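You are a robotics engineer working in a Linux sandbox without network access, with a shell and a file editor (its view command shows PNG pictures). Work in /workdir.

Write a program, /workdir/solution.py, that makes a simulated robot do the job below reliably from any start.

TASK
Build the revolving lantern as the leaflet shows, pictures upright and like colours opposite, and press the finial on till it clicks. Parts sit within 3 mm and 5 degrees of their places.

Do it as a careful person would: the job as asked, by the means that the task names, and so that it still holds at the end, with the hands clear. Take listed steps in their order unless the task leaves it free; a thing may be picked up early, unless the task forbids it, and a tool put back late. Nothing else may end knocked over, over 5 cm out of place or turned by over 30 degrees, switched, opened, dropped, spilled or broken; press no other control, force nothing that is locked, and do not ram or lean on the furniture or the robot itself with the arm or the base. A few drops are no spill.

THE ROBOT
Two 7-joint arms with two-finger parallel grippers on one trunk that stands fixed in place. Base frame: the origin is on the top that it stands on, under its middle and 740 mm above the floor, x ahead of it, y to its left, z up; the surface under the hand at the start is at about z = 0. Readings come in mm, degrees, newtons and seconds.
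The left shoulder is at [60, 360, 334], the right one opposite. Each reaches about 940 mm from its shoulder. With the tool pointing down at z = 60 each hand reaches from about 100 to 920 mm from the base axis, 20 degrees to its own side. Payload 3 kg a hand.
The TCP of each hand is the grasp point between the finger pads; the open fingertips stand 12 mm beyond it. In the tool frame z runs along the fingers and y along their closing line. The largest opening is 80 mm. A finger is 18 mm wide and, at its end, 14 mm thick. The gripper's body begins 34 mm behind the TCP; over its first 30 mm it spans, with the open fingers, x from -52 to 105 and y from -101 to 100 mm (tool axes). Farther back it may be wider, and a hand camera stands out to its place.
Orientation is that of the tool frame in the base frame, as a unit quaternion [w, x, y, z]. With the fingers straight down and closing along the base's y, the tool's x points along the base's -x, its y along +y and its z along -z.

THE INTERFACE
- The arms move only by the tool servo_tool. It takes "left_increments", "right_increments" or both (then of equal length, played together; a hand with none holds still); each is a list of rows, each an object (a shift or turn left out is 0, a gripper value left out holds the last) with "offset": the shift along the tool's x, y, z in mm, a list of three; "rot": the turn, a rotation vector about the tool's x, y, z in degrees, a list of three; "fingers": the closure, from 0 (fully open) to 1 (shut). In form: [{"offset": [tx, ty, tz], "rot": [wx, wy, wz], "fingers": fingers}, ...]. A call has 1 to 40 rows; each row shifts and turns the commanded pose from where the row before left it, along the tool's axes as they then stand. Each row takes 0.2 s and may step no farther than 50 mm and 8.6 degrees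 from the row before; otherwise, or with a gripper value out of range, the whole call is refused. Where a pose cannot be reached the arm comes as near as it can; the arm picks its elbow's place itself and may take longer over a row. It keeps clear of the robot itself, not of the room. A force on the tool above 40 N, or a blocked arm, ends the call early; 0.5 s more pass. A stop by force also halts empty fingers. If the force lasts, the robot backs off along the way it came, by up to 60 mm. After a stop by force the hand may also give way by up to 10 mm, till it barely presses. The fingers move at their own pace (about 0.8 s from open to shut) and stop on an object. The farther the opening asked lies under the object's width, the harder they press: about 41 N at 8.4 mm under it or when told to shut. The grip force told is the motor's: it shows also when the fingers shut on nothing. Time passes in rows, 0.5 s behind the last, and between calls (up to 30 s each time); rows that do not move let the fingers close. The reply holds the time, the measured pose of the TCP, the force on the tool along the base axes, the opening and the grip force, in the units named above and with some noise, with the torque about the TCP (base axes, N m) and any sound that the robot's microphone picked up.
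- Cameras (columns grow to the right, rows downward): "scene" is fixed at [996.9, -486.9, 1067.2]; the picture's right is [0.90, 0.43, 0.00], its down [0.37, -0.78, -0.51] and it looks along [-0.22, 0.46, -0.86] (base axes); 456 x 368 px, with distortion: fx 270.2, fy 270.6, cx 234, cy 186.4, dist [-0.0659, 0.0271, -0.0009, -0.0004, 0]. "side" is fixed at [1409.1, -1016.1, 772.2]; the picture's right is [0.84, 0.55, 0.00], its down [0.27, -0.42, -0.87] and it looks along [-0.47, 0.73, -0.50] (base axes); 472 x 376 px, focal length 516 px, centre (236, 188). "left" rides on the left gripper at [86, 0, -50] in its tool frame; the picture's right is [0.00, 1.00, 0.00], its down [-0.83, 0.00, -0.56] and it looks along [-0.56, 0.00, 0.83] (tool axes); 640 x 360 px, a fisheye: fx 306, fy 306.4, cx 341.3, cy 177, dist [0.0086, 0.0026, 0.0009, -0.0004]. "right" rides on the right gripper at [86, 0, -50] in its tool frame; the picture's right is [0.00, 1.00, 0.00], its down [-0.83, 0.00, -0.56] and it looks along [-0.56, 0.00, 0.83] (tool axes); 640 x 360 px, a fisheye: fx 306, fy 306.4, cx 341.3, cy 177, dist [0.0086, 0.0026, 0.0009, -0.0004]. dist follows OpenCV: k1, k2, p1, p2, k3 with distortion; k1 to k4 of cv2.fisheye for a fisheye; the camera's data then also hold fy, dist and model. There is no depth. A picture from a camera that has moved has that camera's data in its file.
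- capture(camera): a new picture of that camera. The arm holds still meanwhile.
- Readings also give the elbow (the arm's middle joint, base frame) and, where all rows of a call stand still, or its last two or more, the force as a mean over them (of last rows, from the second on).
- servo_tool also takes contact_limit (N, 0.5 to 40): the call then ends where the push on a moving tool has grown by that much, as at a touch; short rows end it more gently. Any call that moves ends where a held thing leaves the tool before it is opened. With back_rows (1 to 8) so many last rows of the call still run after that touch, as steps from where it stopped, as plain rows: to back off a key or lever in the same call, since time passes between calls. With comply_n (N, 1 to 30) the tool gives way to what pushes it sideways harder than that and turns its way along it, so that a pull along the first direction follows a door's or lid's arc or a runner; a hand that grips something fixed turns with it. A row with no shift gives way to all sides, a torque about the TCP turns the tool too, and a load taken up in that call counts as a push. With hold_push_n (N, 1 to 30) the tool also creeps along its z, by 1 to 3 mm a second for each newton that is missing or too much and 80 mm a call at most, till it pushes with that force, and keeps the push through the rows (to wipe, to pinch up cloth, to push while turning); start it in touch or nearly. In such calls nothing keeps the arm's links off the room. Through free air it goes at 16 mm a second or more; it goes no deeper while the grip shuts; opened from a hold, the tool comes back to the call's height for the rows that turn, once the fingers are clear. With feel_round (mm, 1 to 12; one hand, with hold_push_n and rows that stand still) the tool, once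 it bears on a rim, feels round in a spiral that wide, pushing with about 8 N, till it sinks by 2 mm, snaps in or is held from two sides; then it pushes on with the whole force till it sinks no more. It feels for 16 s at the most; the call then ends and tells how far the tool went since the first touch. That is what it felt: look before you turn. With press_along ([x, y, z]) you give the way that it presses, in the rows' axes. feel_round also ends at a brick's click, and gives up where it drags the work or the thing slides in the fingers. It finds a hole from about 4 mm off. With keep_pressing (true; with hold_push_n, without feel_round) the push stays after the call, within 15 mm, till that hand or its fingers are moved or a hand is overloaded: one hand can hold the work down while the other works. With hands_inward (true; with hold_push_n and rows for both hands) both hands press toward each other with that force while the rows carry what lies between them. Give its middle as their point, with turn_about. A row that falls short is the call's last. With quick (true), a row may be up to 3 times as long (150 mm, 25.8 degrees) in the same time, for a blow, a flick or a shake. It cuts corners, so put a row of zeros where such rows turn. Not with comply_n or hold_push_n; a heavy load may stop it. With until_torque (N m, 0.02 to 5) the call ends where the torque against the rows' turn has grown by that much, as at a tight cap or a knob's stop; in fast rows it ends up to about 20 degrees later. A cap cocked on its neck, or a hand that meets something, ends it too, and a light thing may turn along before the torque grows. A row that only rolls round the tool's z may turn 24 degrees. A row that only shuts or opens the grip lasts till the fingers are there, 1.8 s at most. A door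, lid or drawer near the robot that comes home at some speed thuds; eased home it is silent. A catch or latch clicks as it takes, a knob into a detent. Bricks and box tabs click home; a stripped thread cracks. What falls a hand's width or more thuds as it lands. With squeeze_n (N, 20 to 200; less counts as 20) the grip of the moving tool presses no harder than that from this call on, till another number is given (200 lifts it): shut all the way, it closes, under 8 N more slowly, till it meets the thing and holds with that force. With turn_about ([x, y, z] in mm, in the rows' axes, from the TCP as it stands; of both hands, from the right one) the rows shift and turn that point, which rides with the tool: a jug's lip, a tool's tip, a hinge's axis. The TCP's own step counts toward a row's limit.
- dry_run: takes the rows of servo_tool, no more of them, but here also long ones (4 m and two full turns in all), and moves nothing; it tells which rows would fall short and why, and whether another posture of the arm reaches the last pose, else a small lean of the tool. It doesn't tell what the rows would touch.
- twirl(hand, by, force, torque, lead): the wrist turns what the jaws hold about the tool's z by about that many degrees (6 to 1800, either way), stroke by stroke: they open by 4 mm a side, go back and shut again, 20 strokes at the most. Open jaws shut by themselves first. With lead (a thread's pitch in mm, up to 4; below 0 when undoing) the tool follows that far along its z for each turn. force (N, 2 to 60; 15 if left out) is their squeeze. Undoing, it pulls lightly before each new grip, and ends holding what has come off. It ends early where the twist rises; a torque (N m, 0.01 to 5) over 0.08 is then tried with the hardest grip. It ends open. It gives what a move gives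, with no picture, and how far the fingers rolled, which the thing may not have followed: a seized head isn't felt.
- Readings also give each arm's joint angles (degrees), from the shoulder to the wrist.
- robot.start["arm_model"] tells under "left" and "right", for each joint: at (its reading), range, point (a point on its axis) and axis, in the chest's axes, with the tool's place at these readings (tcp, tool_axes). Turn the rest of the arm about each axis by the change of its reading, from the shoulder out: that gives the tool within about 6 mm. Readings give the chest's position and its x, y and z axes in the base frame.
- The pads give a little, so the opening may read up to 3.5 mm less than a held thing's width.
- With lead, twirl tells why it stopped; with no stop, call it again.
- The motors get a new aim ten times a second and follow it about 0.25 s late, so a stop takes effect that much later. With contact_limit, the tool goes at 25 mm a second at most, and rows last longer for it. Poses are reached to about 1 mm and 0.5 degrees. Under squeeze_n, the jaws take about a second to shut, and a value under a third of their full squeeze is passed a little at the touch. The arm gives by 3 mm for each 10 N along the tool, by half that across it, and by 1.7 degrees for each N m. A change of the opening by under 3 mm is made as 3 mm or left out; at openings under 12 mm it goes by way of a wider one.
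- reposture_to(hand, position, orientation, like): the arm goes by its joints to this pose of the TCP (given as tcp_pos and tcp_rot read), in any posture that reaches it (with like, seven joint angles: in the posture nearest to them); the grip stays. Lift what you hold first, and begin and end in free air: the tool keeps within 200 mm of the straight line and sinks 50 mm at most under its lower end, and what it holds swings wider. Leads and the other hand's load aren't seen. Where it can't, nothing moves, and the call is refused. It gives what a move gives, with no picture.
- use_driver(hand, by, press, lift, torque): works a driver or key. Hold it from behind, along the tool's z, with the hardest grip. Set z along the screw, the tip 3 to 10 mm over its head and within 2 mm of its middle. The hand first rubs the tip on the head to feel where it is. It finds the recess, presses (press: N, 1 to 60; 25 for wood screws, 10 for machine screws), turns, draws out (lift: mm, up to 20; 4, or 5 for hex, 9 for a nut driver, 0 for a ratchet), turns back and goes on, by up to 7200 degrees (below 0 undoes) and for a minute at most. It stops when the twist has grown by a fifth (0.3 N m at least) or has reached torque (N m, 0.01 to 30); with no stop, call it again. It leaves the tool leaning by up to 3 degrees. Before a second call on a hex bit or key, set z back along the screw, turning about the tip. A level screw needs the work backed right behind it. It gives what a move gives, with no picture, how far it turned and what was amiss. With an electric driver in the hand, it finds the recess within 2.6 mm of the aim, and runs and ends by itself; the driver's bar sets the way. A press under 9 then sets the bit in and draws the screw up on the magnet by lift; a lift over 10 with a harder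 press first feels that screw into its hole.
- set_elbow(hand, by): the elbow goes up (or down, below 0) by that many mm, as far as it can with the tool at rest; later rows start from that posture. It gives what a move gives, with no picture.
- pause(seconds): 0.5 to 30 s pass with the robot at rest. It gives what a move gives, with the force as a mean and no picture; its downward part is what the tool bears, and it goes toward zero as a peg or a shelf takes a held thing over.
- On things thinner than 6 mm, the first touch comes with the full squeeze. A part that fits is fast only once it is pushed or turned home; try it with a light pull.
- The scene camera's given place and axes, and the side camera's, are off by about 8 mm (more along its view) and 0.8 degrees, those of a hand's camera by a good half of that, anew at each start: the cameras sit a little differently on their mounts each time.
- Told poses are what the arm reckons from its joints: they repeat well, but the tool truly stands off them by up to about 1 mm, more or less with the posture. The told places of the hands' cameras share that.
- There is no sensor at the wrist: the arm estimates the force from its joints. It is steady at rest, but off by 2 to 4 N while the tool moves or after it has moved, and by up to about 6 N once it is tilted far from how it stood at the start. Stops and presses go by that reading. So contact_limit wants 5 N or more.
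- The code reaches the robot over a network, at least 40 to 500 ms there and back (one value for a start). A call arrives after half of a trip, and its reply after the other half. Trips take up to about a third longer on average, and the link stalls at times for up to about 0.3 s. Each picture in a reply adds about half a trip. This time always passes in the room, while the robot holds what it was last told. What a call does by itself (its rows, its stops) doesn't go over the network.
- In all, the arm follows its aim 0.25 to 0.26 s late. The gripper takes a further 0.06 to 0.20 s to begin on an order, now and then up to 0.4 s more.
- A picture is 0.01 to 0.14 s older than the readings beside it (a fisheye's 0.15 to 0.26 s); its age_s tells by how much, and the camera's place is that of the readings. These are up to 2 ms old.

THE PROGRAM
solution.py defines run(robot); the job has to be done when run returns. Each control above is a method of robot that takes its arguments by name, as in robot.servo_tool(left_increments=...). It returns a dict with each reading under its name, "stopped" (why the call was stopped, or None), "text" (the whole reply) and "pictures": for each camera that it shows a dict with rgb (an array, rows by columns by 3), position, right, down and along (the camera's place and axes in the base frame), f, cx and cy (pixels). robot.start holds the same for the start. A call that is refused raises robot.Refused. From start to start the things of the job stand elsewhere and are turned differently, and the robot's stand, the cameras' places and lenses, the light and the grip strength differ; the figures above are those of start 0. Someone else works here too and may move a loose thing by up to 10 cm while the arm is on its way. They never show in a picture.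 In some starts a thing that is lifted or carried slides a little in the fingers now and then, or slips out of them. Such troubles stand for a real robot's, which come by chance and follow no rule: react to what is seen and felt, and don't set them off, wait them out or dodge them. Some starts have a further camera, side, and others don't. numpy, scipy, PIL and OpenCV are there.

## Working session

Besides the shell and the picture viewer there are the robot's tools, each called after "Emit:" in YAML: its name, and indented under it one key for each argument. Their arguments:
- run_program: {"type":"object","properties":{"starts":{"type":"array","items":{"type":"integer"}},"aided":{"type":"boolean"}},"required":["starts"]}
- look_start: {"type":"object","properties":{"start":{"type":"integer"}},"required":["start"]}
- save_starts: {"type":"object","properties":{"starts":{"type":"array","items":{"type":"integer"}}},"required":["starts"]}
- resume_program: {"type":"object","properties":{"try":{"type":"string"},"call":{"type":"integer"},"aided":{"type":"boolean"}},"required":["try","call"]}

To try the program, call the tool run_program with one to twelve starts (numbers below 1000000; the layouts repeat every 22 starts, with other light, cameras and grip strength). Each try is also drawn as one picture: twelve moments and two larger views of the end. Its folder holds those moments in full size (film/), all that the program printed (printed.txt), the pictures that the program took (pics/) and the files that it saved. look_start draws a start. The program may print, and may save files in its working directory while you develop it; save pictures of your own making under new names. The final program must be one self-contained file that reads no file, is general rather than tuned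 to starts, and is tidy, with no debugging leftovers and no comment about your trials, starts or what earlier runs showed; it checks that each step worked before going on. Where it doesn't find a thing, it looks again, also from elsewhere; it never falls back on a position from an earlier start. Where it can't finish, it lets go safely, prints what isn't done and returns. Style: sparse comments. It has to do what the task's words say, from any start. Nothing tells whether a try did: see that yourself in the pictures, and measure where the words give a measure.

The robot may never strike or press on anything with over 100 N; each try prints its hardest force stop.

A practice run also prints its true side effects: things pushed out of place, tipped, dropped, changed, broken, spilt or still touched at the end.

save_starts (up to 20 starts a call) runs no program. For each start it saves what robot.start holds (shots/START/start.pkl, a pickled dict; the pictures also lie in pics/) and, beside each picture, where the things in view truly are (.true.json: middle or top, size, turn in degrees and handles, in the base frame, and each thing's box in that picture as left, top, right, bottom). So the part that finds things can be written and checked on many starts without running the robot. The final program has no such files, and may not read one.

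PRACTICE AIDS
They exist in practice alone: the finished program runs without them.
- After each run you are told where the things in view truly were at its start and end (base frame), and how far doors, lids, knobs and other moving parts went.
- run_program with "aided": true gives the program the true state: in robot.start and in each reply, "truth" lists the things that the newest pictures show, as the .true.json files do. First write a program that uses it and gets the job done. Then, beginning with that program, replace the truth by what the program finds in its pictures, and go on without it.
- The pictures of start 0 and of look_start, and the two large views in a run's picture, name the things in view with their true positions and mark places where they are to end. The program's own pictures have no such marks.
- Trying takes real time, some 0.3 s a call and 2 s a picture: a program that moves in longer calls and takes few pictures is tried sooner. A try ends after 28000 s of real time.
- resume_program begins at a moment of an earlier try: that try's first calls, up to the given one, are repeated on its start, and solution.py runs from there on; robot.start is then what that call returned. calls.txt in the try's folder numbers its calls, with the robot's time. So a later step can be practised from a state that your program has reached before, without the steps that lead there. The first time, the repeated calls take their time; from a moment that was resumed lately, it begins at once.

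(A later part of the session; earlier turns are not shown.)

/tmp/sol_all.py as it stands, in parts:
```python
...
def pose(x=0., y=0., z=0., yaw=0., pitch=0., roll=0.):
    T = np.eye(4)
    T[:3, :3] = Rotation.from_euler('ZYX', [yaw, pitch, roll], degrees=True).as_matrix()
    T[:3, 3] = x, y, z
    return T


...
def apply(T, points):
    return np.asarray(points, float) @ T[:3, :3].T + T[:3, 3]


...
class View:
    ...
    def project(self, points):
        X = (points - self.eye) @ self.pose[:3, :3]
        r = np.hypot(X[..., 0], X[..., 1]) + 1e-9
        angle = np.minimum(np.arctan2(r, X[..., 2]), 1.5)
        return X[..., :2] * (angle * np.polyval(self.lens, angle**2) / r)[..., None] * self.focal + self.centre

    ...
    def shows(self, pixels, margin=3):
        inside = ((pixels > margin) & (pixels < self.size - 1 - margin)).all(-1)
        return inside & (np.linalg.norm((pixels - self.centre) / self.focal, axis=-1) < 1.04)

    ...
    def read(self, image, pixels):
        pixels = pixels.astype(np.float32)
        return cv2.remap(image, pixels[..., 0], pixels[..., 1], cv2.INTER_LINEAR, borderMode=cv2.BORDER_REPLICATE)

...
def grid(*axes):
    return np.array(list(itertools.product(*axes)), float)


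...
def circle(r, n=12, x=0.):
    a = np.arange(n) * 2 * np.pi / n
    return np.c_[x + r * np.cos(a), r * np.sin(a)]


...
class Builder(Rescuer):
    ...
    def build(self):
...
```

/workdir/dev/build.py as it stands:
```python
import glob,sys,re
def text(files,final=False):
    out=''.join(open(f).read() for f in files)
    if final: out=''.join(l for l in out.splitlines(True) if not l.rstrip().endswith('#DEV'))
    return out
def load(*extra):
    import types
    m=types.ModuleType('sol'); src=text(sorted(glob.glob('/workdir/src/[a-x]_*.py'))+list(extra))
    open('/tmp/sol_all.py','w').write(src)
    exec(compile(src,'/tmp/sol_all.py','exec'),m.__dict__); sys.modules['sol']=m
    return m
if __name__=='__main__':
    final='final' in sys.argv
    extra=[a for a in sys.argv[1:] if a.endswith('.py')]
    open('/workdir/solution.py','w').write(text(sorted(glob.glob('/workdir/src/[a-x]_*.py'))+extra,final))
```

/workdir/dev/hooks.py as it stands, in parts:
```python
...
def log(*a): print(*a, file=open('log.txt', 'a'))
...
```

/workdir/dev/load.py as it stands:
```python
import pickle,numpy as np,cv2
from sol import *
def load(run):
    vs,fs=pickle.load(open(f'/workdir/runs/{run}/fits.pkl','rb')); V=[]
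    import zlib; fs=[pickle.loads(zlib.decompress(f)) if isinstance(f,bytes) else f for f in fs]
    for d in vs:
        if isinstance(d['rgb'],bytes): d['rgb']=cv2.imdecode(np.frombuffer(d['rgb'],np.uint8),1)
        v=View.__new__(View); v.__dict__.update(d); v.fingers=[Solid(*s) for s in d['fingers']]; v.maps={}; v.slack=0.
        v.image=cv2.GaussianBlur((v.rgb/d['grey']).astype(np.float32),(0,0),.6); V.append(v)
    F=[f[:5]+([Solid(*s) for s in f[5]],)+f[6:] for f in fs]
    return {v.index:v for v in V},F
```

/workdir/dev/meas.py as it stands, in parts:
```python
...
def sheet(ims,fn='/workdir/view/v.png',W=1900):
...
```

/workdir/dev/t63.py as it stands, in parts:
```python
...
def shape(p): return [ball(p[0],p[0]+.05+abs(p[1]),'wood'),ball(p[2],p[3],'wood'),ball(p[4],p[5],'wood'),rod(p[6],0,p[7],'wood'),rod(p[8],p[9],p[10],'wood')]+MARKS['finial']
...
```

View /workdir/view/v.png

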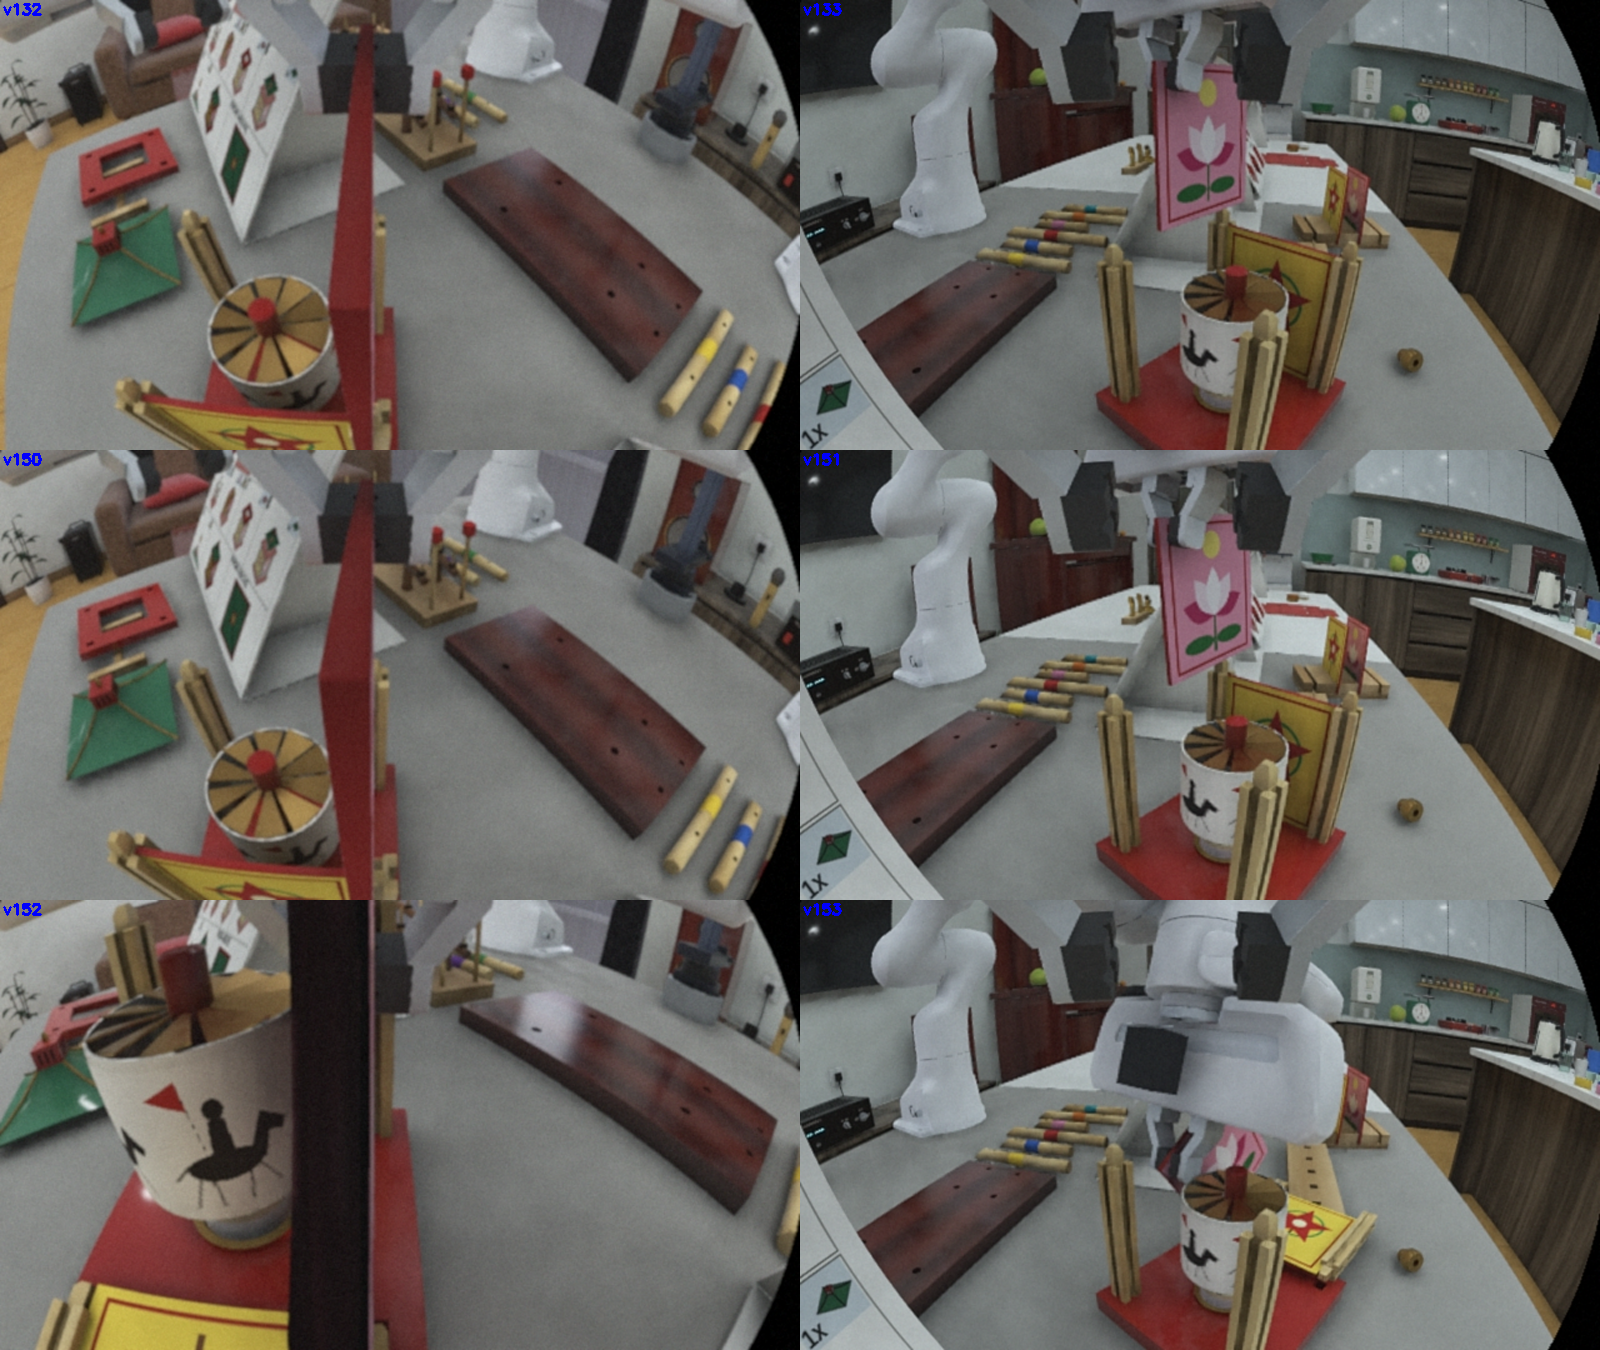

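```bash
cd /workdir; sed -n '1680,1790p' runs/092_start204/log.txt | cut -c1-170 | grep -v "lantern v" | head -120; grep -n "'panel'" src/c_parts.py; sed -n '/^def visible_outline/,/^def trace/p;/^def fit/,$p' src/f_fit.py
```

```text
JOB panel#3 left 0 0.73 tilt 10
  [586 914.5] servo l  p[681.2  94.  162.9] F[ 1.   0.2 -0.3] M[ 0.    0.04 -0.08] g15.0  
ROUTE right 25 1
  [587 916.4] repos r  p[ 519.6 -470.7  440.4] F[ 0.2  1.7 -0.3] M[-0.09  0.19 -0.09] g30.0  
ROUTE left 25 2
  [588 917.5] repos l  p[693.4 102.2 214.2] F[1.1 0.7 1.1] M[ 0.08  0.32 -0.12] g15.0  
  [589 919.1] repos l  p[724.7 270.5 158.5] F[1.2 0.  1.7] M[-0.06  0.2   0.07] g15.0  
  [590 920.8] repos l  p[739.6 445.3 169.1] F[ 1.  -0.3  1. ] M[ 0.17  0.11 -0.08] g15.0  
  [591 921.9] pause l  p[739.7 445.2 169.1] F[ 1.4 -0.7  0.6] M[ 0.18  0.18 -0.14] g15.0  
  view 127 left
  fit 909 panel stand v[127] share 0.72 d[ 0.13  3.09 -0.    0.    0.    0.58] at [791.49 453.84  -0.  ] yaw 99.7 lean 0.0
  fit 910 panel stand v[127] share 0.74 d[-0.11  3.09 -0.    0.    0.    6.51] at [791.48 453.92  -0.  ] yaw 99.7 lean 0.0
  fit 911 panel stand v[127] share 0.72 d[ 0.42  3.07 -0.    0.    0.   -5.37] at [791.48 453.79  -0.  ] yaw 99.8 lean 0.0
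  fit 912 panel stand v[127] share 0.60 d[ 0.16  7.   -0.    0.    0.    0.36] at [791.58 453.87  -0.  ] yaw 99.5 lean 0.0
  fit 913 panel stand v[127] share 0.73 d[ 0.12 -0.89 -0.    0.    0.    0.58] at [791.47 453.82  -0.  ] yaw 99.7 lean 0.0
  fit 914 panel v[127] share 0.12 d[ 0.02  0.09 -0.   -0.   -0.    0.06] at [736.68 444.61   8.  ] yaw 99.7 lean 0.0
  fit 915 panel v[127] share 0.16 d[-0.01 -0.02  0.    2.12 -0.   -0.01] at [736.79 444.59   8.  ] yaw 99.7 lean 0.4
  fit 916 panel v[127] share 0.35 d[ 0.28 -0.13 -0.    1.57  0.   -0.46] at [736.85 444.9    7.99] yaw 99.2 lean 4.1
  fit 917 panel v[127] share 0.16 d[-0.1  -0.23  0.    3.95 -0.   -0.15] at [737.02 444.54   8.02] yaw 99.5 lean 1.1
  fit 918 panel v[127] share 0.34 d[ 0.29  0.08 -0.   -0.8   0.   -0.44] at [736.64 444.87   8.01] yaw 99.2 lean 4.2
  fit 919 panel v[127] share 0.39 d[ 0.28 -0.17 -0.    1.94  0.   -0.46] at [740.84 445.57   8.  ] yaw 99.2 lean 1.9
  fit 920 panel v[127] share 0.36 d[ 0.24 -0.38 -0.    4.32  0.   -0.46] at [741.05 445.57   8.02] yaw 99.2 lean 1.8
  fit 921 panel v[127] share 0.39 d[ 0.27  0.03 -0.   -0.46  0.   -0.48] at [740.64 445.53   8.  ] yaw 99.2 lean 2.0
  fit 922 panel v[127] share 0.04 d[ 0.09  0.1   0.   -0.35  0.    0.06] at [740.61 445.34   7.99] yaw 99.7 lean 5.3
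  fit 923 panel v[127] share 0.06 d[-0.03  0.22 -0.   -1.24 -0.   -0.2 ] at [740.51 445.2    8.02] yaw 99.5 lean 3.8
  fit 924 panel v[127] share 0.00 d[-0.01 -0.    0.    0.01 -0.   -0.  ] at [732.83 443.92   8.  ] yaw 99.7 lean 0.0
  fit 925 panel v[127] share 0.04 d[ 0.03 -1.06  0.    4.08 -0.   -0.68] at [733.87 444.14   8.05] yaw 99.0 lean 1.6
  fit 926 panel v[127] share 0.01 d[ 0.05 -0.15  0.    0.67  0.   -0.1 ] at [732.97 444.     7.99] yaw 99.6 lean 3.2
  fit 927 panel v[127] share 0.00 d[ 0.06  0.04 -0.   -0.4   0.    0.02] at [732.78 443.97   8.  ] yaw 99.7 lean 5.4
  fit 928 panel v[127] share 0.33 d[ 0.25 -0.1  -0.    1.22  0.   -0.42] at [732.88 444.19   7.99] yaw 99.2 lean 6.2
  [593 924.1] servo l  p[743.4 446.  137.4] F[0.7 1.2 0.9] M[-0.03  0.14  0.08] g15.0  
  [594 925.9] servo l {'contact_limit': 8} p[744.  446.5 109.7] F[ 0.5 -1.1  0.6] M[0.25 0.13 0.13] g15.0  
  [595 926.9] servo l  p[736.9 444.5 109.3] F[0.5 0.4 0.6] M[0.17 0.15 0.04] g15.0  
  [596 927.9] servo l  p[736.9 444.6 109.2] F[0.7 0.6 0.9] M[0.17 0.17 0.02] g4.0  
  [597 929.5] servo l  p[736.8 444.4 133.8] F[ 0.3 -0.4  0.7] M[ 0.04  0.24 -0.03] g4.0  
  [598 930.7] servo l  p[736.9 444.3 169. ] F[-0.6 -0.7  2.5] M[ 0.21  0.16 -0.04] g4.0  
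ROUTE left 25 2
  [599 933.6] repos l  p[686.   39.4 386.5] F[-0.2  0.4  1.4] M[ 0.17 -0.01  0.08] g4.0  
  [600 935.8] repos l  p[607.7  74.5 269.7] F[1.4 0.2 1.6] M[0.12 0.26 0.08] g4.0  
NOTE witness 0.41 [  65.67 -245.07   92.35]
ROUTE right 25 1
  [601 939.1] repos r  p[647.9 -76.3 237.2] F[-1.8  0.5  1. ] M[ 0.02 -0.19 -0.14] g30.0  
  [602 940.2] pause r  p[647.8 -76.3 237.1] F[-1.7  0.4  1. ] M[ 0.03 -0.18 -0.15] g30.0  
  view 128 left
  view 129 right
  fit 932 panel v[128, 129] share 0.30 d[ 0.13 -0.28  0.66 -0.01 -0.25 -0.01] at [607.79  75.07 168.03] yaw 60.6 lean 0.2
  fit 933 panel v[128, 129] share 0.11 d[ 0.18 -0.03 -0.41  0.    1.22 -0.01] at [609.63  77.88 145.13] yaw 60.6 lean 1.6
  fit 934 panel v[128, 129] share 0.09 d[ 0.17  0.05 -0.09 -0.    1.22  0.01] at [609.63  77.7  148.81] yaw 60.6 lean 1.6
  fit 935 panel v[128, 129] share 0.09 d[-0.58  0.08 -2.68 -0.    1.59  0.01] at [609.85  78.03 155.52] yaw 60.6 lean 2.0
  fit 936 panel v[128, 129] share 0.19 d[-0.75  0.17 -4.58 -0.    1.37  0.01] at [609.74  77.65 161.4 ] yaw 60.6 lean 1.8
  fit 937 panel v[128, 129] share 0.19 d[-0.64  0.11 -1.11  0.    2.1   0.  ] at [610.07  78.38 162.02] yaw 60.6 lean 2.5
  fit 938 panel v[128, 129] share 0.32 d[ 0.86 -0.25 -3.15  0.01  0.24 -0.  ] at [608.9   77.05 167.66] yaw 60.6 lean 0.7
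  fit 939 panel v[128, 129] share 0.32 d[ 1.66 -0.25  0.61 -0.   -0.01 -0.  ] at [608.76  76.77 167.81] yaw 60.6 lean 0.4
  fit 940 panel v[128, 129] share 0.32 d[ 2.46 -0.25  4.43 -0.01 -0.15 -0.  ] at [608.72  76.65 167.91] yaw 60.6 lean 0.3
  fit 941 panel v[128, 129] share 0.19 d[ 0.89 -0.38  2.63 -0.02 -3.67 -0.03] at [605.18  70.68 174.08] yaw 60.6 lean 3.3
  fit 942 panel v[128, 129] share 0.17 d[ 0.18 -0.2   1.7  -0.    1.75 -0.02] at [609.33  77.7  179.08] yaw 60.6 lean 2.1
  [605 943.2] servo l  p[607.4  73.8 249.7] F[ 1.5 -0.3  0.5] M[0.02 0.34 0.09] g4.0  
  [606 944.2] pause l  p[607.3  73.9 249.7] F[ 1.4 -0.4  0.6] M[0.03 0.34 0.08] g4.0  
  view 130 left
  view 131 right
  fit 946 panel v[130, 131] share 0.30 d[ 0.02 -0.01  0.14 -0.   -0.02  0.  ] at [607.36  74.44 147.69] yaw 60.6 lean 0.2
  fit 947 panel v[130, 131] share 0.12 d[ 0.88  0.18 -0.41 -0.01  2.1   0.  ] at [610.29  79.2  124.19] yaw 60.6 lean 2.2
  fit 948 panel v[130, 131] share 0.12 d[ 0.77  0.16  0.51 -0.01  2.57  0.01] at [610.56  79.73 127.35] yaw 60.6 lean 2.7
  fit 949 panel v[130, 131] share 0.09 d[-0.73  0.44 -4.05 -0.    2.99  0.05] at [610.81  79.59 136.13] yaw 60.6 lean 3.1
  fit 950 panel v[130, 131] share 0.19 d[-0.11  0.38 -5.5  -0.01  1.87  0.03] at [609.98  78.25 141.34] yaw 60.6 lean 2.0
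  fit 951 panel v[130, 131] share 0.18 d[-0.01  0.28 -2.32 -0.    2.8   0.02] at [610.47  79.34 142.27] yaw 60.6 lean 2.9
  fit 952 panel v[130, 131] share 0.32 d[ 1.79 -0.01 -3.82  0.01  0.86  0.01] at [609.34  77.97 147.31] yaw 60.6 lean 1.0
  fit 953 panel v[130, 131] share 0.32 d[ 2.74 -0.01 -0.11 -0.    0.56  0.01] at [609.21  77.7  147.48] yaw 60.6 lean 0.7
  fit 954 panel v[130, 131] share 0.32 d[ 2.9  -0.    3.7  -0.01  0.12  0.01] at [608.6   76.56 147.69] yaw 60.6 lean 0.3
  fit 955 panel v[130, 131] share 0.21 d[ 1.57 -0.21  3.61 -0.01 -0.77 -0.02] at [607.05  74.28 152.01] yaw 60.6 lean 0.7
  fit 956 panel v[130, 131] share 0.16 d[ 0.75 -0.13  2.01  0.01 -4.64 -0.02] at [603.88  68.56 157.97] yaw 60.6 lean 4.5
  [609 947.5] servo l  p[607.   73.6 244.2] F[ 0.2 -0.8  2.2] M[0.29 0.11 0.  ] g4.0  
  [610 949.0] servo l {'contact_limit': 7} p[607.4  73.5 239.8] F[1.1 0.  2.8] M[ 0.09  0.18 -0.07] g4.0 stopped in row 4 (left hand): the force on the tool changed by as
  [611 949.8] servo l  p[606.8  74.2 239.5] F[ 1.5 -1.   4.9] M[ 0.34  0.05 -0.06] g4.0  
  [612 950.9] pause l  p[606.8  74.2 239.4] F[ 1.4 -0.9  5.2] M[ 0.35  0.04 -0.06] g4.0  
  view 132 left
  view 133 right
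  fit 960 panel v[132, 133] share 0.30 d[-0.12 -0.13 -0.52  0.02  0.27  0.  ] at [607.39  74.5  137.92] yaw 60.4 lean 0.3
  fit 961 panel v[132, 133] share 0.13 d[ 0.    0.17  1.47 -0.    1.    0.02] at [608.45  75.61 111.96] yaw 60.4 lean 0.9
  fit 962 panel v[132, 133] share 0.10 d[ 0.03  0.14 -0.21 -0.    0.52  0.01] at [608.02  74.96 117.6 ] yaw 60.4 lean 0.5
  fit 963 panel v[132, 133] share 0.11 d[-1.03  0.28 -5.41 -0.    3.71  0.03] at [611.29  80.46 127.15] yaw 60.4 lean 3.6
  fit 964 panel v[132, 133] share 0.21 d[ 0.04  0.36 -5.84 -0.    2.24  0.02] at [610.34  78.66 131.22] yaw 60.4 lean 2.1
  fit 965 panel v[132, 133] share 0.20 d[-0.1   0.2  -2.81  0.    3.45  0.01] at [610.95  80.02 132.38] yaw 60.4 lean 3.3
  fit 966 panel v[132, 133] share 0.32 d[ 0.99 -0.14 -4.61  0.01  1.27  0.01] at [609.19  77.7  137.78] yaw 60.4 lean 1.2
  fit 967 panel v[132, 133] share 0.30 d[-0.24 -0.15 -0.5   0.01  0.76  0.  ] at [607.76  75.13 137.93] yaw 60.4 lean 0.7
  fit 968 panel v[132, 133] share 0.30 d[ 0.18 -0.2   3.33 -0.02  0.44 -0.01] at [607.35  74.38 138.08] yaw 60.4 lean 0.4
  fit 969 panel v[132, 133] share 0.31 d[ 0.81 -0.15  7.01 -0.03  0.04  0.  ] at [607.08  73.71 138.34] yaw 60.4 lean 0.3
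  fit 970 panel v[132, 133] share 0.10 d[-1.32 -0.17 -2.26 -0.01 -5.09 -0.02] at [602.74  66.39 152.19] yaw 60.4 lean 5.2
   SHORT panel#3 120.23557794598857 [-0.28 -0.14]
  [615 954.3] servo l  p[607.2  74.4 240.8] F[ 1.  -1.   1.7] M[ 0.27  0.1  -0.01] g4.0  
  [616 955.6] servo l {'contact_limit': 7} p[607.6  74.8 239.2] F[-0.3 -0.1  1. ] M[0.17 0.08 0.15] g4.0 stopped in row 4 (left hand): the force on the tool changed by as
  [617 956.4] servo l  p[607.7  74.6 239. ] F[-0.4 -0.1  2.8] M[0.22 0.02 0.17] g4.0  
  [618 957.5] pause l  p[607.6  74.7 239. ] F[-0.6  0.   3.1] M[0.21 0.   0.18] g4.0  
  view 134 left
  view 135 right
  fit 974 panel v[134, 135] share 0.29 d[-0.    0.05  0.02 -0.    0.2   0.01] at [608.14  75.35 137.5 ] yaw 60.4 lean 0.3
  fit 975 panel v[134, 135] share 0.10 d[ 0.49  0.31  0.02 -0.01  1.41  0.02] at [609.98  77.99 113.46] yaw 60.4 lean 1.5
  fit 976 panel v[134, 135] share 0.12 d[ 0.54  0.31 -0.22 -0.01  1.77  0.02] at [610.35  78.66 117.71] yaw 60.4 lean 1.9
  fit 977 panel v[134, 135] share 0.10 d[ 1.05  0.26 -0.62 -0.    1.65  0.01] at [610.4   78.87 122.  ] yaw 60.4 lean 1.8
35:    'panel': [box(48, 2, 0, 109, paint='print'), box(48, 2, 108.9, 109.05, paint='red')],
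51:MARKS = {'panel': [mark for y in (-2, 2) for s in (-1, 1) for mark in (
def visible_outline(view, own, others):
    """Where a part's paints should end in a view: points, pixels, outward normals and paints."""
    step = max(1., np.linalg.norm(own[0].pose[:3, 3] - view.eye) / 100)
    unclear = (None, 'vague') if step < 1.3 else (None, 'vague', 'slit')
    pieces = [edges(s, view.eye, step) + (s.paint,) for s in own if s.paint not in unclear]
    points, directions = (np.vstack([p[i] for p in pieces]) for i in (0, 1))
    paints = np.concatenate([[p[2]] * len(p[0]) for p in pieces])
    pixels = view.project(points)
    normals = unit(view.project(points + .1 * directions) - pixels) @ [[0, 1], [-1, 0]]
    keep = view.shows(pixels, 6)
    points, pixels, normals, paints = points[keep], pixels[keep], normals[keep], paints[keep]
    distance, sides = np.linalg.norm(points - view.eye, axis=1), []
    for side in (-1, 1):
        rays = view.rays(pixels + side * 1.2 * normals)
        hits, seen = paints_hit(own + view.fingers + others, view.eye, rays)
        sides.append((seen, hits.min(0) - distance, hits[len(own):].min(0) - distance))
    seen, depths, other_depths = np.array([s[0] for s in sides]), *np.array([s[1:] for s in sides]).swapaxes(0, 1)
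    in_a, in_b = seen == paints
    inner, outer = np.where(in_a, depths, depths[::-1])
    keep = (in_a != in_b) & (np.abs(inner) < 12) & (outer > -6) & (seen != 'vague').all(0)
    keep |= (paints == 'line') & (np.abs(depths) < 3).all(0) & (np.abs(np.minimum(depths, 9).sum(0)) < 1)
    keep &= other_depths.min(0) > -4
    return points[keep], pixels[keep], (normals * np.where(in_a, 1, -1)[:, None])[keep], paints[keep]


def trace(view, pixels, normals, paints, reach):
def fit(views, shape, T, spread, others, pivot=None, reaches=(8, 4, 2)):
    """The pose of a part that matches its outline in the views, and the share of it that is found there.

    spread tells how far the part may be off T, as shifts and turns in the frame pivot."""
    pivot = T if pivot is None else pivot
    # Beside the pose, each view has a shift of its own, and a width by which the paints spill over their edges.
    stiffness = np.maximum(np.r_[spread, np.ravel([[v.slack] * 3 + [.4] for v in views])], 1e-3)**-2
    total = np.zeros(len(stiffness))
    for reach in reaches:
        frame, own = pivot @ twist(total[:6]), total[6:].reshape(-1, 4)
        terms = [outline_terms(v, placed(moved(frame @ inv(pivot) @ T, shift), shape), others, reach)
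                 for v, shift in zip(views, own[:, :3])]
        points, gradients, offsets, sure, spills = (np.concatenate(x) for x in zip(*terms))
        if len(points) < 6:
            return T, 0.
        counts = [len(t[0]) for t in terms]
        weights = np.minimum(1, 80 / np.repeat(counts, counts))
        J = np.c_[leverage(frame, points, gradients), block_diag(*[np.c_[t[1], t[4]] for t in terms])]
        offsets = offsets - spills * np.repeat(own[:, 3], counts)
        step = robust_solve(J, offsets, sure * weights, total, stiffness, reach)
        total += step
    share = weights @ (np.minimum(1, 2 * sure) * (np.abs(offsets - J @ step) < 1)) / max(weights.sum(), 20)
    return pivot @ twist(total[:6]) @ inv(pivot) @ T, float(share)
```

```bash
cd /workdir/dev; python fv.py 092_start204 x4 946 946o 952 952o 960 966
```

```text
(no output)
```

View /workdir/view/v.png

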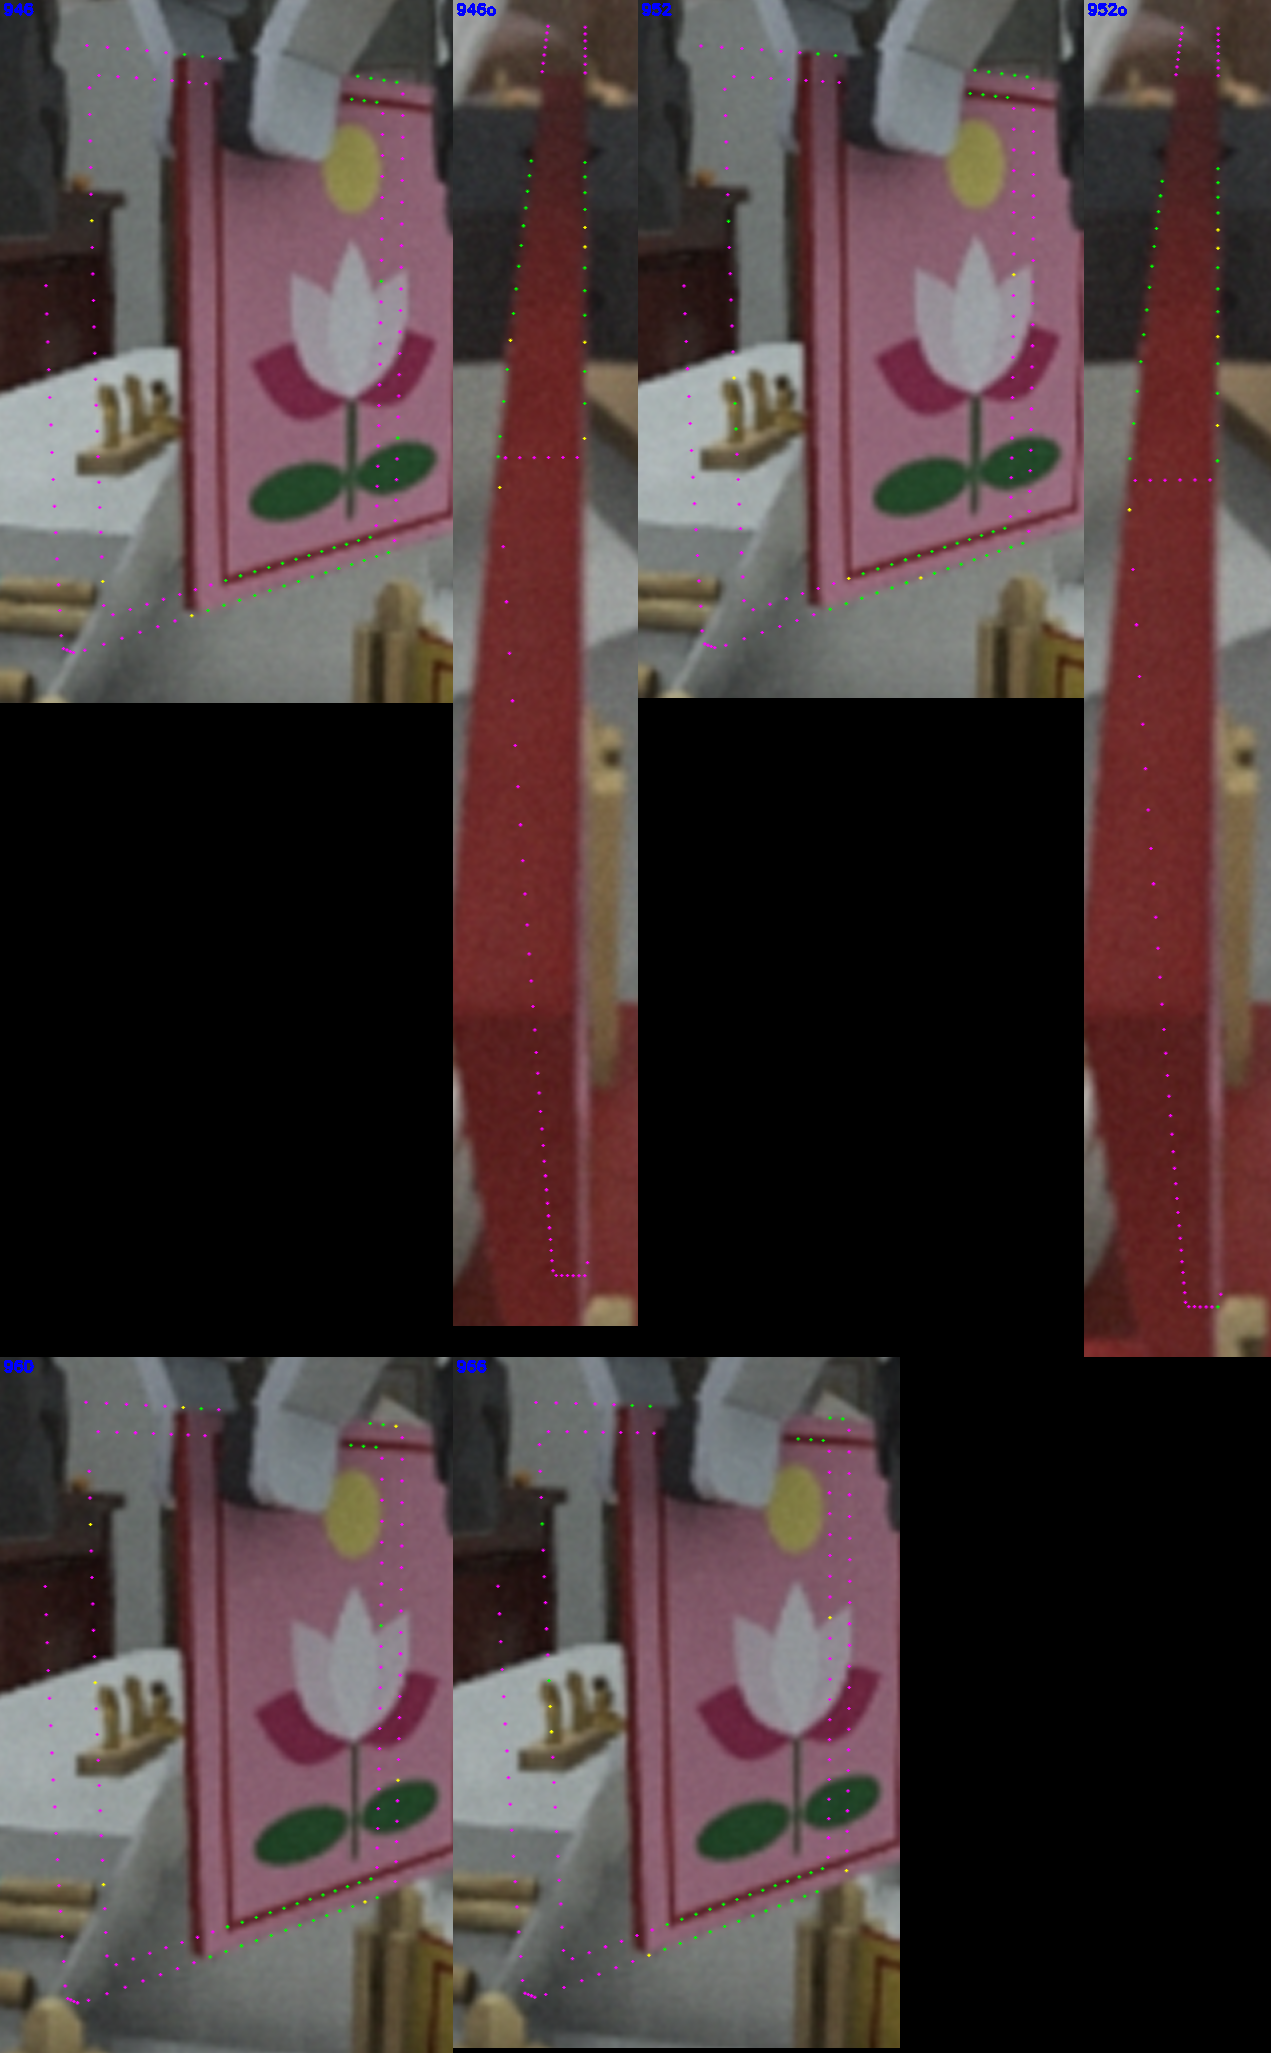

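```bash
cd /workdir/dev; python fv.py 092_start204 x2 v127 x3 919; python - <<'E'
import build; build.load()
from load import *
import glob,re
# shares of the best panel fit at each locate, and of the held panel
rows=[]
for f in sorted(glob.glob('/workdir/runs/0[6-9]*/log.txt')):
    L=open(f).read().split('\n'); grp={}
    for l in L:
        m=re.match(r'  fit (\d+) (panel|post|frame|roof|drum|light|finial|spindle) v(\[[\d, ]+\]) share ([\d.]+)',l)
        if m: grp.setdefault((m[2],m[3]),[]).append((float(m[4]),int(m[1])))
    for (k,v),s in grp.items():
        rows.append((k,v.count(',')+1,len(s),max(s),f.split('/')[-2]))
import collections
G=collections.defaultdict(list)
for k,nv,n,s,run in rows: G[k,nv,n].append((s,run))
for key in sorted(G):
    if len(G[key])>15: print(key,len(G[key]),np.percentile([s[0][0] for s in G[key]],[0,1,5,25,50]).round(2), [(s[0],s[1],r[:3]+r[9:]) for s,r in sorted(G[key])[:6]] if key[0]=='panel' else '')
E
```

```text
('drum', 1, 1) 112 [0.   0.   0.21 0.57 0.67] 
('drum', 2, 5) 102 [0.32 0.55 0.6  0.66 0.71] 
('drum', 2, 11) 339 [0.   0.02 0.36 0.52 0.59] 
('finial', 1, 1) 36 [0.36 0.36 0.37 0.63 0.74] 
('finial', 1, 2) 22 [0.37 0.37 0.39 0.45 0.66] 
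('finial', 1, 85) 337 [0.24 0.55 0.81 0.89 0.94] 
('finial', 2, 5) 89 [0.37 0.43 0.46 0.58 0.68] 
('finial', 2, 11) 252 [0.47 0.54 0.59 0.69 0.75] 
('finial', 3, 12) 28 [0.68 0.69 0.73 0.79 0.84] 
('frame', 1, 1) 96 [0.05 0.83 0.92 0.95 0.97] 
('frame', 2, 1) 86 [0.   0.48 0.62 0.68 0.72] 
('frame', 2, 5) 86 [0.51 0.59 0.66 0.74 0.78] 
('frame', 2, 11) 259 [0.29 0.53 0.6  0.69 0.76] 
('light', 1, 1) 112 [0.   0.07 0.61 0.77 0.85] 
('light', 2, 1) 229 [0.02 0.11 0.35 0.72 0.77] 
('light', 2, 5) 103 [0.66 0.66 0.68 0.71 0.74] 
('light', 2, 11) 316 [0.15 0.27 0.56 0.7  0.76] 
('light', 3, 2) 29 [0.78 0.78 0.79 0.86 0.93] 
('panel', 1, 15) 533 [0.38 0.71 0.79 0.86 0.89] [(0.38, 23, '0672'), (0.39, 921, '092204'), (0.41, 662, '062129'), (0.43, 1900, '0746'), (0.66, 449, '063136'), (0.71, 466, '0652')]
('panel', 2, 5) 360 [0.03 0.53 0.59 0.67 0.71] [(0.03, 1118, '092204'), (0.07, 1165, '073131'), (0.17, 1104, '073131'), (0.52, 721, '062120'), (0.53, 580, '080142'), (0.54, 632, '060121')]
('panel', 2, 11) 1095 [0.14 0.32 0.6  0.7  0.75] [(0.14, 1105, '092204'), (0.27, 1065, '092204'), (0.27, 1093, '092204'), (0.28, 1051, '092204'), (0.28, 1078, '092204'), (0.29, 996, '092204')]
('panel', 3, 30) 18 [0.04 0.05 0.08 0.11 0.6 ] [(0.04, 2601, '0746'), (0.09, 1076, '0746'), (0.09, 1147, '092204'), (0.09, 1740, '07410'), (0.1, 1004, '0744'), (0.12, 1071, '07410')]
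('post', 1, 1) 670 [0.   0.   0.   0.34 0.67] 
('post', 2, 5) 472 [0.23 0.53 0.62 0.78 0.84] 
('post', 2, 11) 1510 [0.49 0.65 0.71 0.81 0.87] 
('post', 2, 27) 21 [0.56 0.56 0.57 0.73 0.75] 
('roof', 1, 1) 90 [0.56 0.59 0.64 0.74 0.76] 
('roof', 2, 5) 85 [0.47 0.48 0.5  0.59 0.63] 
('roof', 2, 11) 255 [0.39 0.4  0.43 0.51 0.54] 
('spindle', 1, 1) 109 [0.   0.   0.   0.   0.59] 
('spindle', 1, 11) 109 [0.7  0.72 0.75 0.8  0.84] 
('spindle', 2, 5) 108 [0.11 0.67 0.71 0.75 0.77] 
('spindle', 2, 11) 340 [0.6  0.69 0.74 0.81 0.84] 
```

View /workdir/view/v.png

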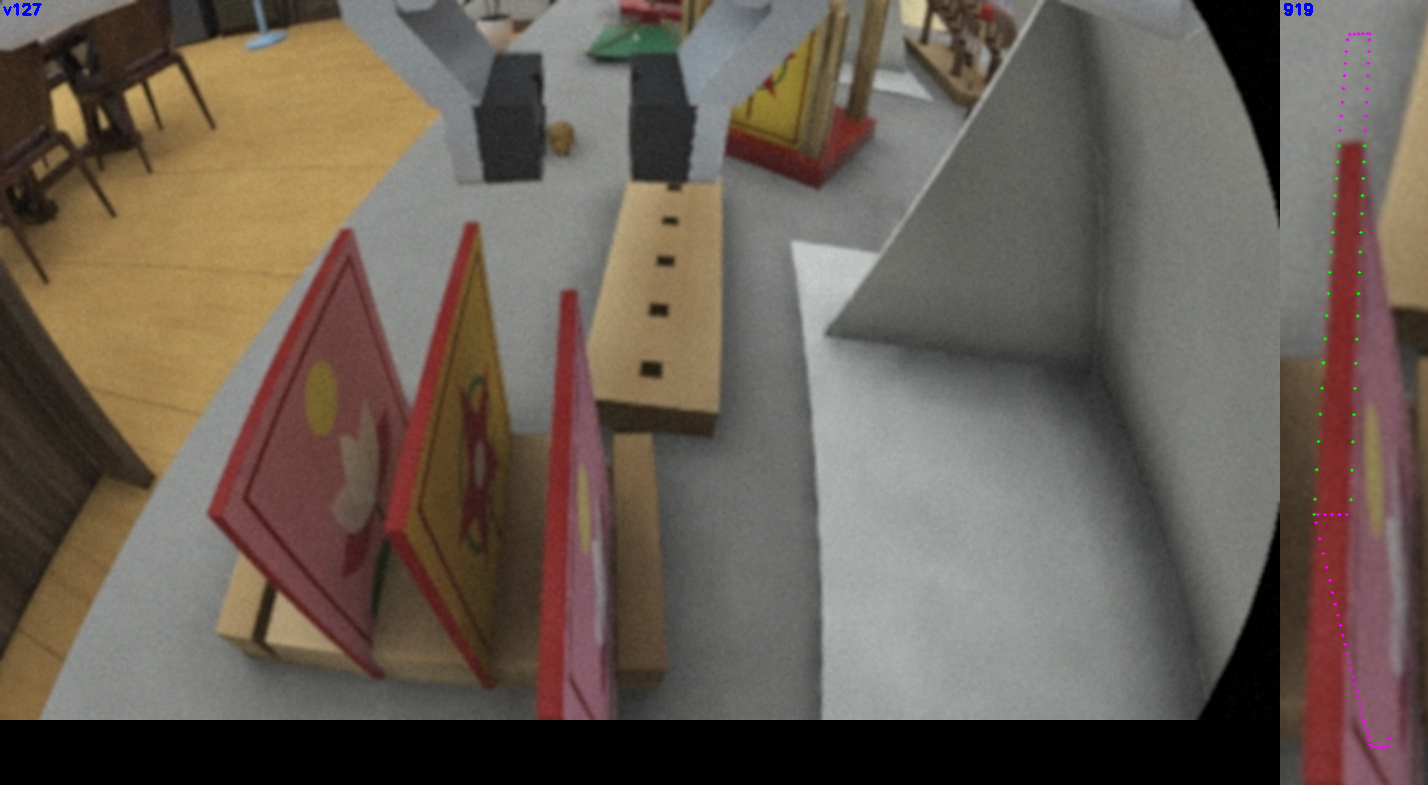

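```bash
cd /workdir/dev; cat > g7.py <<'E'
import build; build.load()
from load import *
from fv import *
V,F=load('092_start204')
T=pose(741,446,8,99.3)
ims=[]
for i,v in V.items():
    P=apply(T,grid((-48,48),[0],(0,109)))
    if v.shows(v.project(P)).all() and i>30:
        px=v.project(P); a=np.maximum(px.min(0)-25,0).astype(int); b=(px.max(0)+25).astype(int)
        im=cv2.resize(v.rgb[:,:,::-1],None,fx=2,fy=2,interpolation=cv2.INTER_CUBIC)
        for p in px: cv2.circle(im,tuple(np.rint(p*2).astype(int)),3,(0,255,0),-1)
        im=np.ascontiguousarray(im[a[1]*2:b[1]*2,a[0]*2:b[0]*2]); s=220/im.shape[0]; im=cv2.resize(im,None,fx=s,fy=s)
        cv2.putText(im,str(i),(3,14),0,.6,(255,0,0),2); ims.append(im)
sheet(ims,W=1700)
E
python g7.py; cd ..; grep -n "view\|JOB\|TROUBLE\|SALV\|thud" runs/092_start204/log.txt | sed -n '75,150p' | cut -c1-70 | tr '\n' ';'
```

```text
973:  view 70 right;990:  view 71 left;991:  view 72 right;1009:  view 73 left;1010:  view 74 right;1029:  view 75 left;1030:  view 76 right;1042:JOB post#0 left 2 0.78 tilt 20;1053:  view 77 left;1075:  view 78 left;1076:  view 79 right;1093:  view 80 left;1094:  view 81 right;1112:  view 82 left;1113:  view 83 right;1132:  view 84 left;1133:  view 85 right;1145:JOB post#1 left 0 0.58 tilt 5;1154:  view 86 left;1167:  [413 647.5] repos l  p[743.2 277.2 266.5] F[-0.3 -1.3  0.4] M[ ;1168:TROUBLE the post slipped out of the fingers;1172:  view 87 left;1173:TROUBLE the left arm finds no clear way;1177:JOB post#1 left 1 0.81 tilt -5;1184:  view 88 left;1186:TROUBLE the post is not where it was;1190:  view 89 left;1195:  view 90 left;1202:  view 91 left;1210:  view 92 left;1220:  view 93 left;1229:  view 94 left;1237:  view 95 left;1275:SALVAGE post#1 0 None;1277:JOB post#2 left 1 0.96 tilt 5;1282:  view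 96 left;1302:  view 97 left;1303:  view 98 right;1320:  view 99 left;1321:  view 100 right;1339:  view 101 left;1340:  view 102 right;1359:  view 103 left;1360:  view 104 right;1371:SALVAGE post#1 0.026 ('left', 30, 0, array([ -8.,   0., 105., 103;1384:  view 105 left;1400:  view 106 left;1401:  view 107 right;1454:  view 108 right;1455:  view 109 left;1494:  view 110 right;1495:  view 111 left;1512:  view 112 right;1513:  view 113 left;1531:  view 114 right;1532:  view 115 left;1551:  view 116 right;1552:  view 117 left;1565:JOB panel#0 left 3 0.6 tilt 5;1573:  view 118 left;1609:  view 119 left;1610:  view 120 right;1627:  view 121 left;1628:  view 122 right;1647:  view 123 left;1648:  view 124 right;1667:  view 125 left;1668:  view 126 right;1680:JOB panel#3 left 0 0.73 tilt 10;1689:  view 127 left;1723:  view 128 left;1724:  view 129 right;1741:  view 130 left;1742:  view 131 right;1761:  view 132 left;1762:  view 133 right;
```

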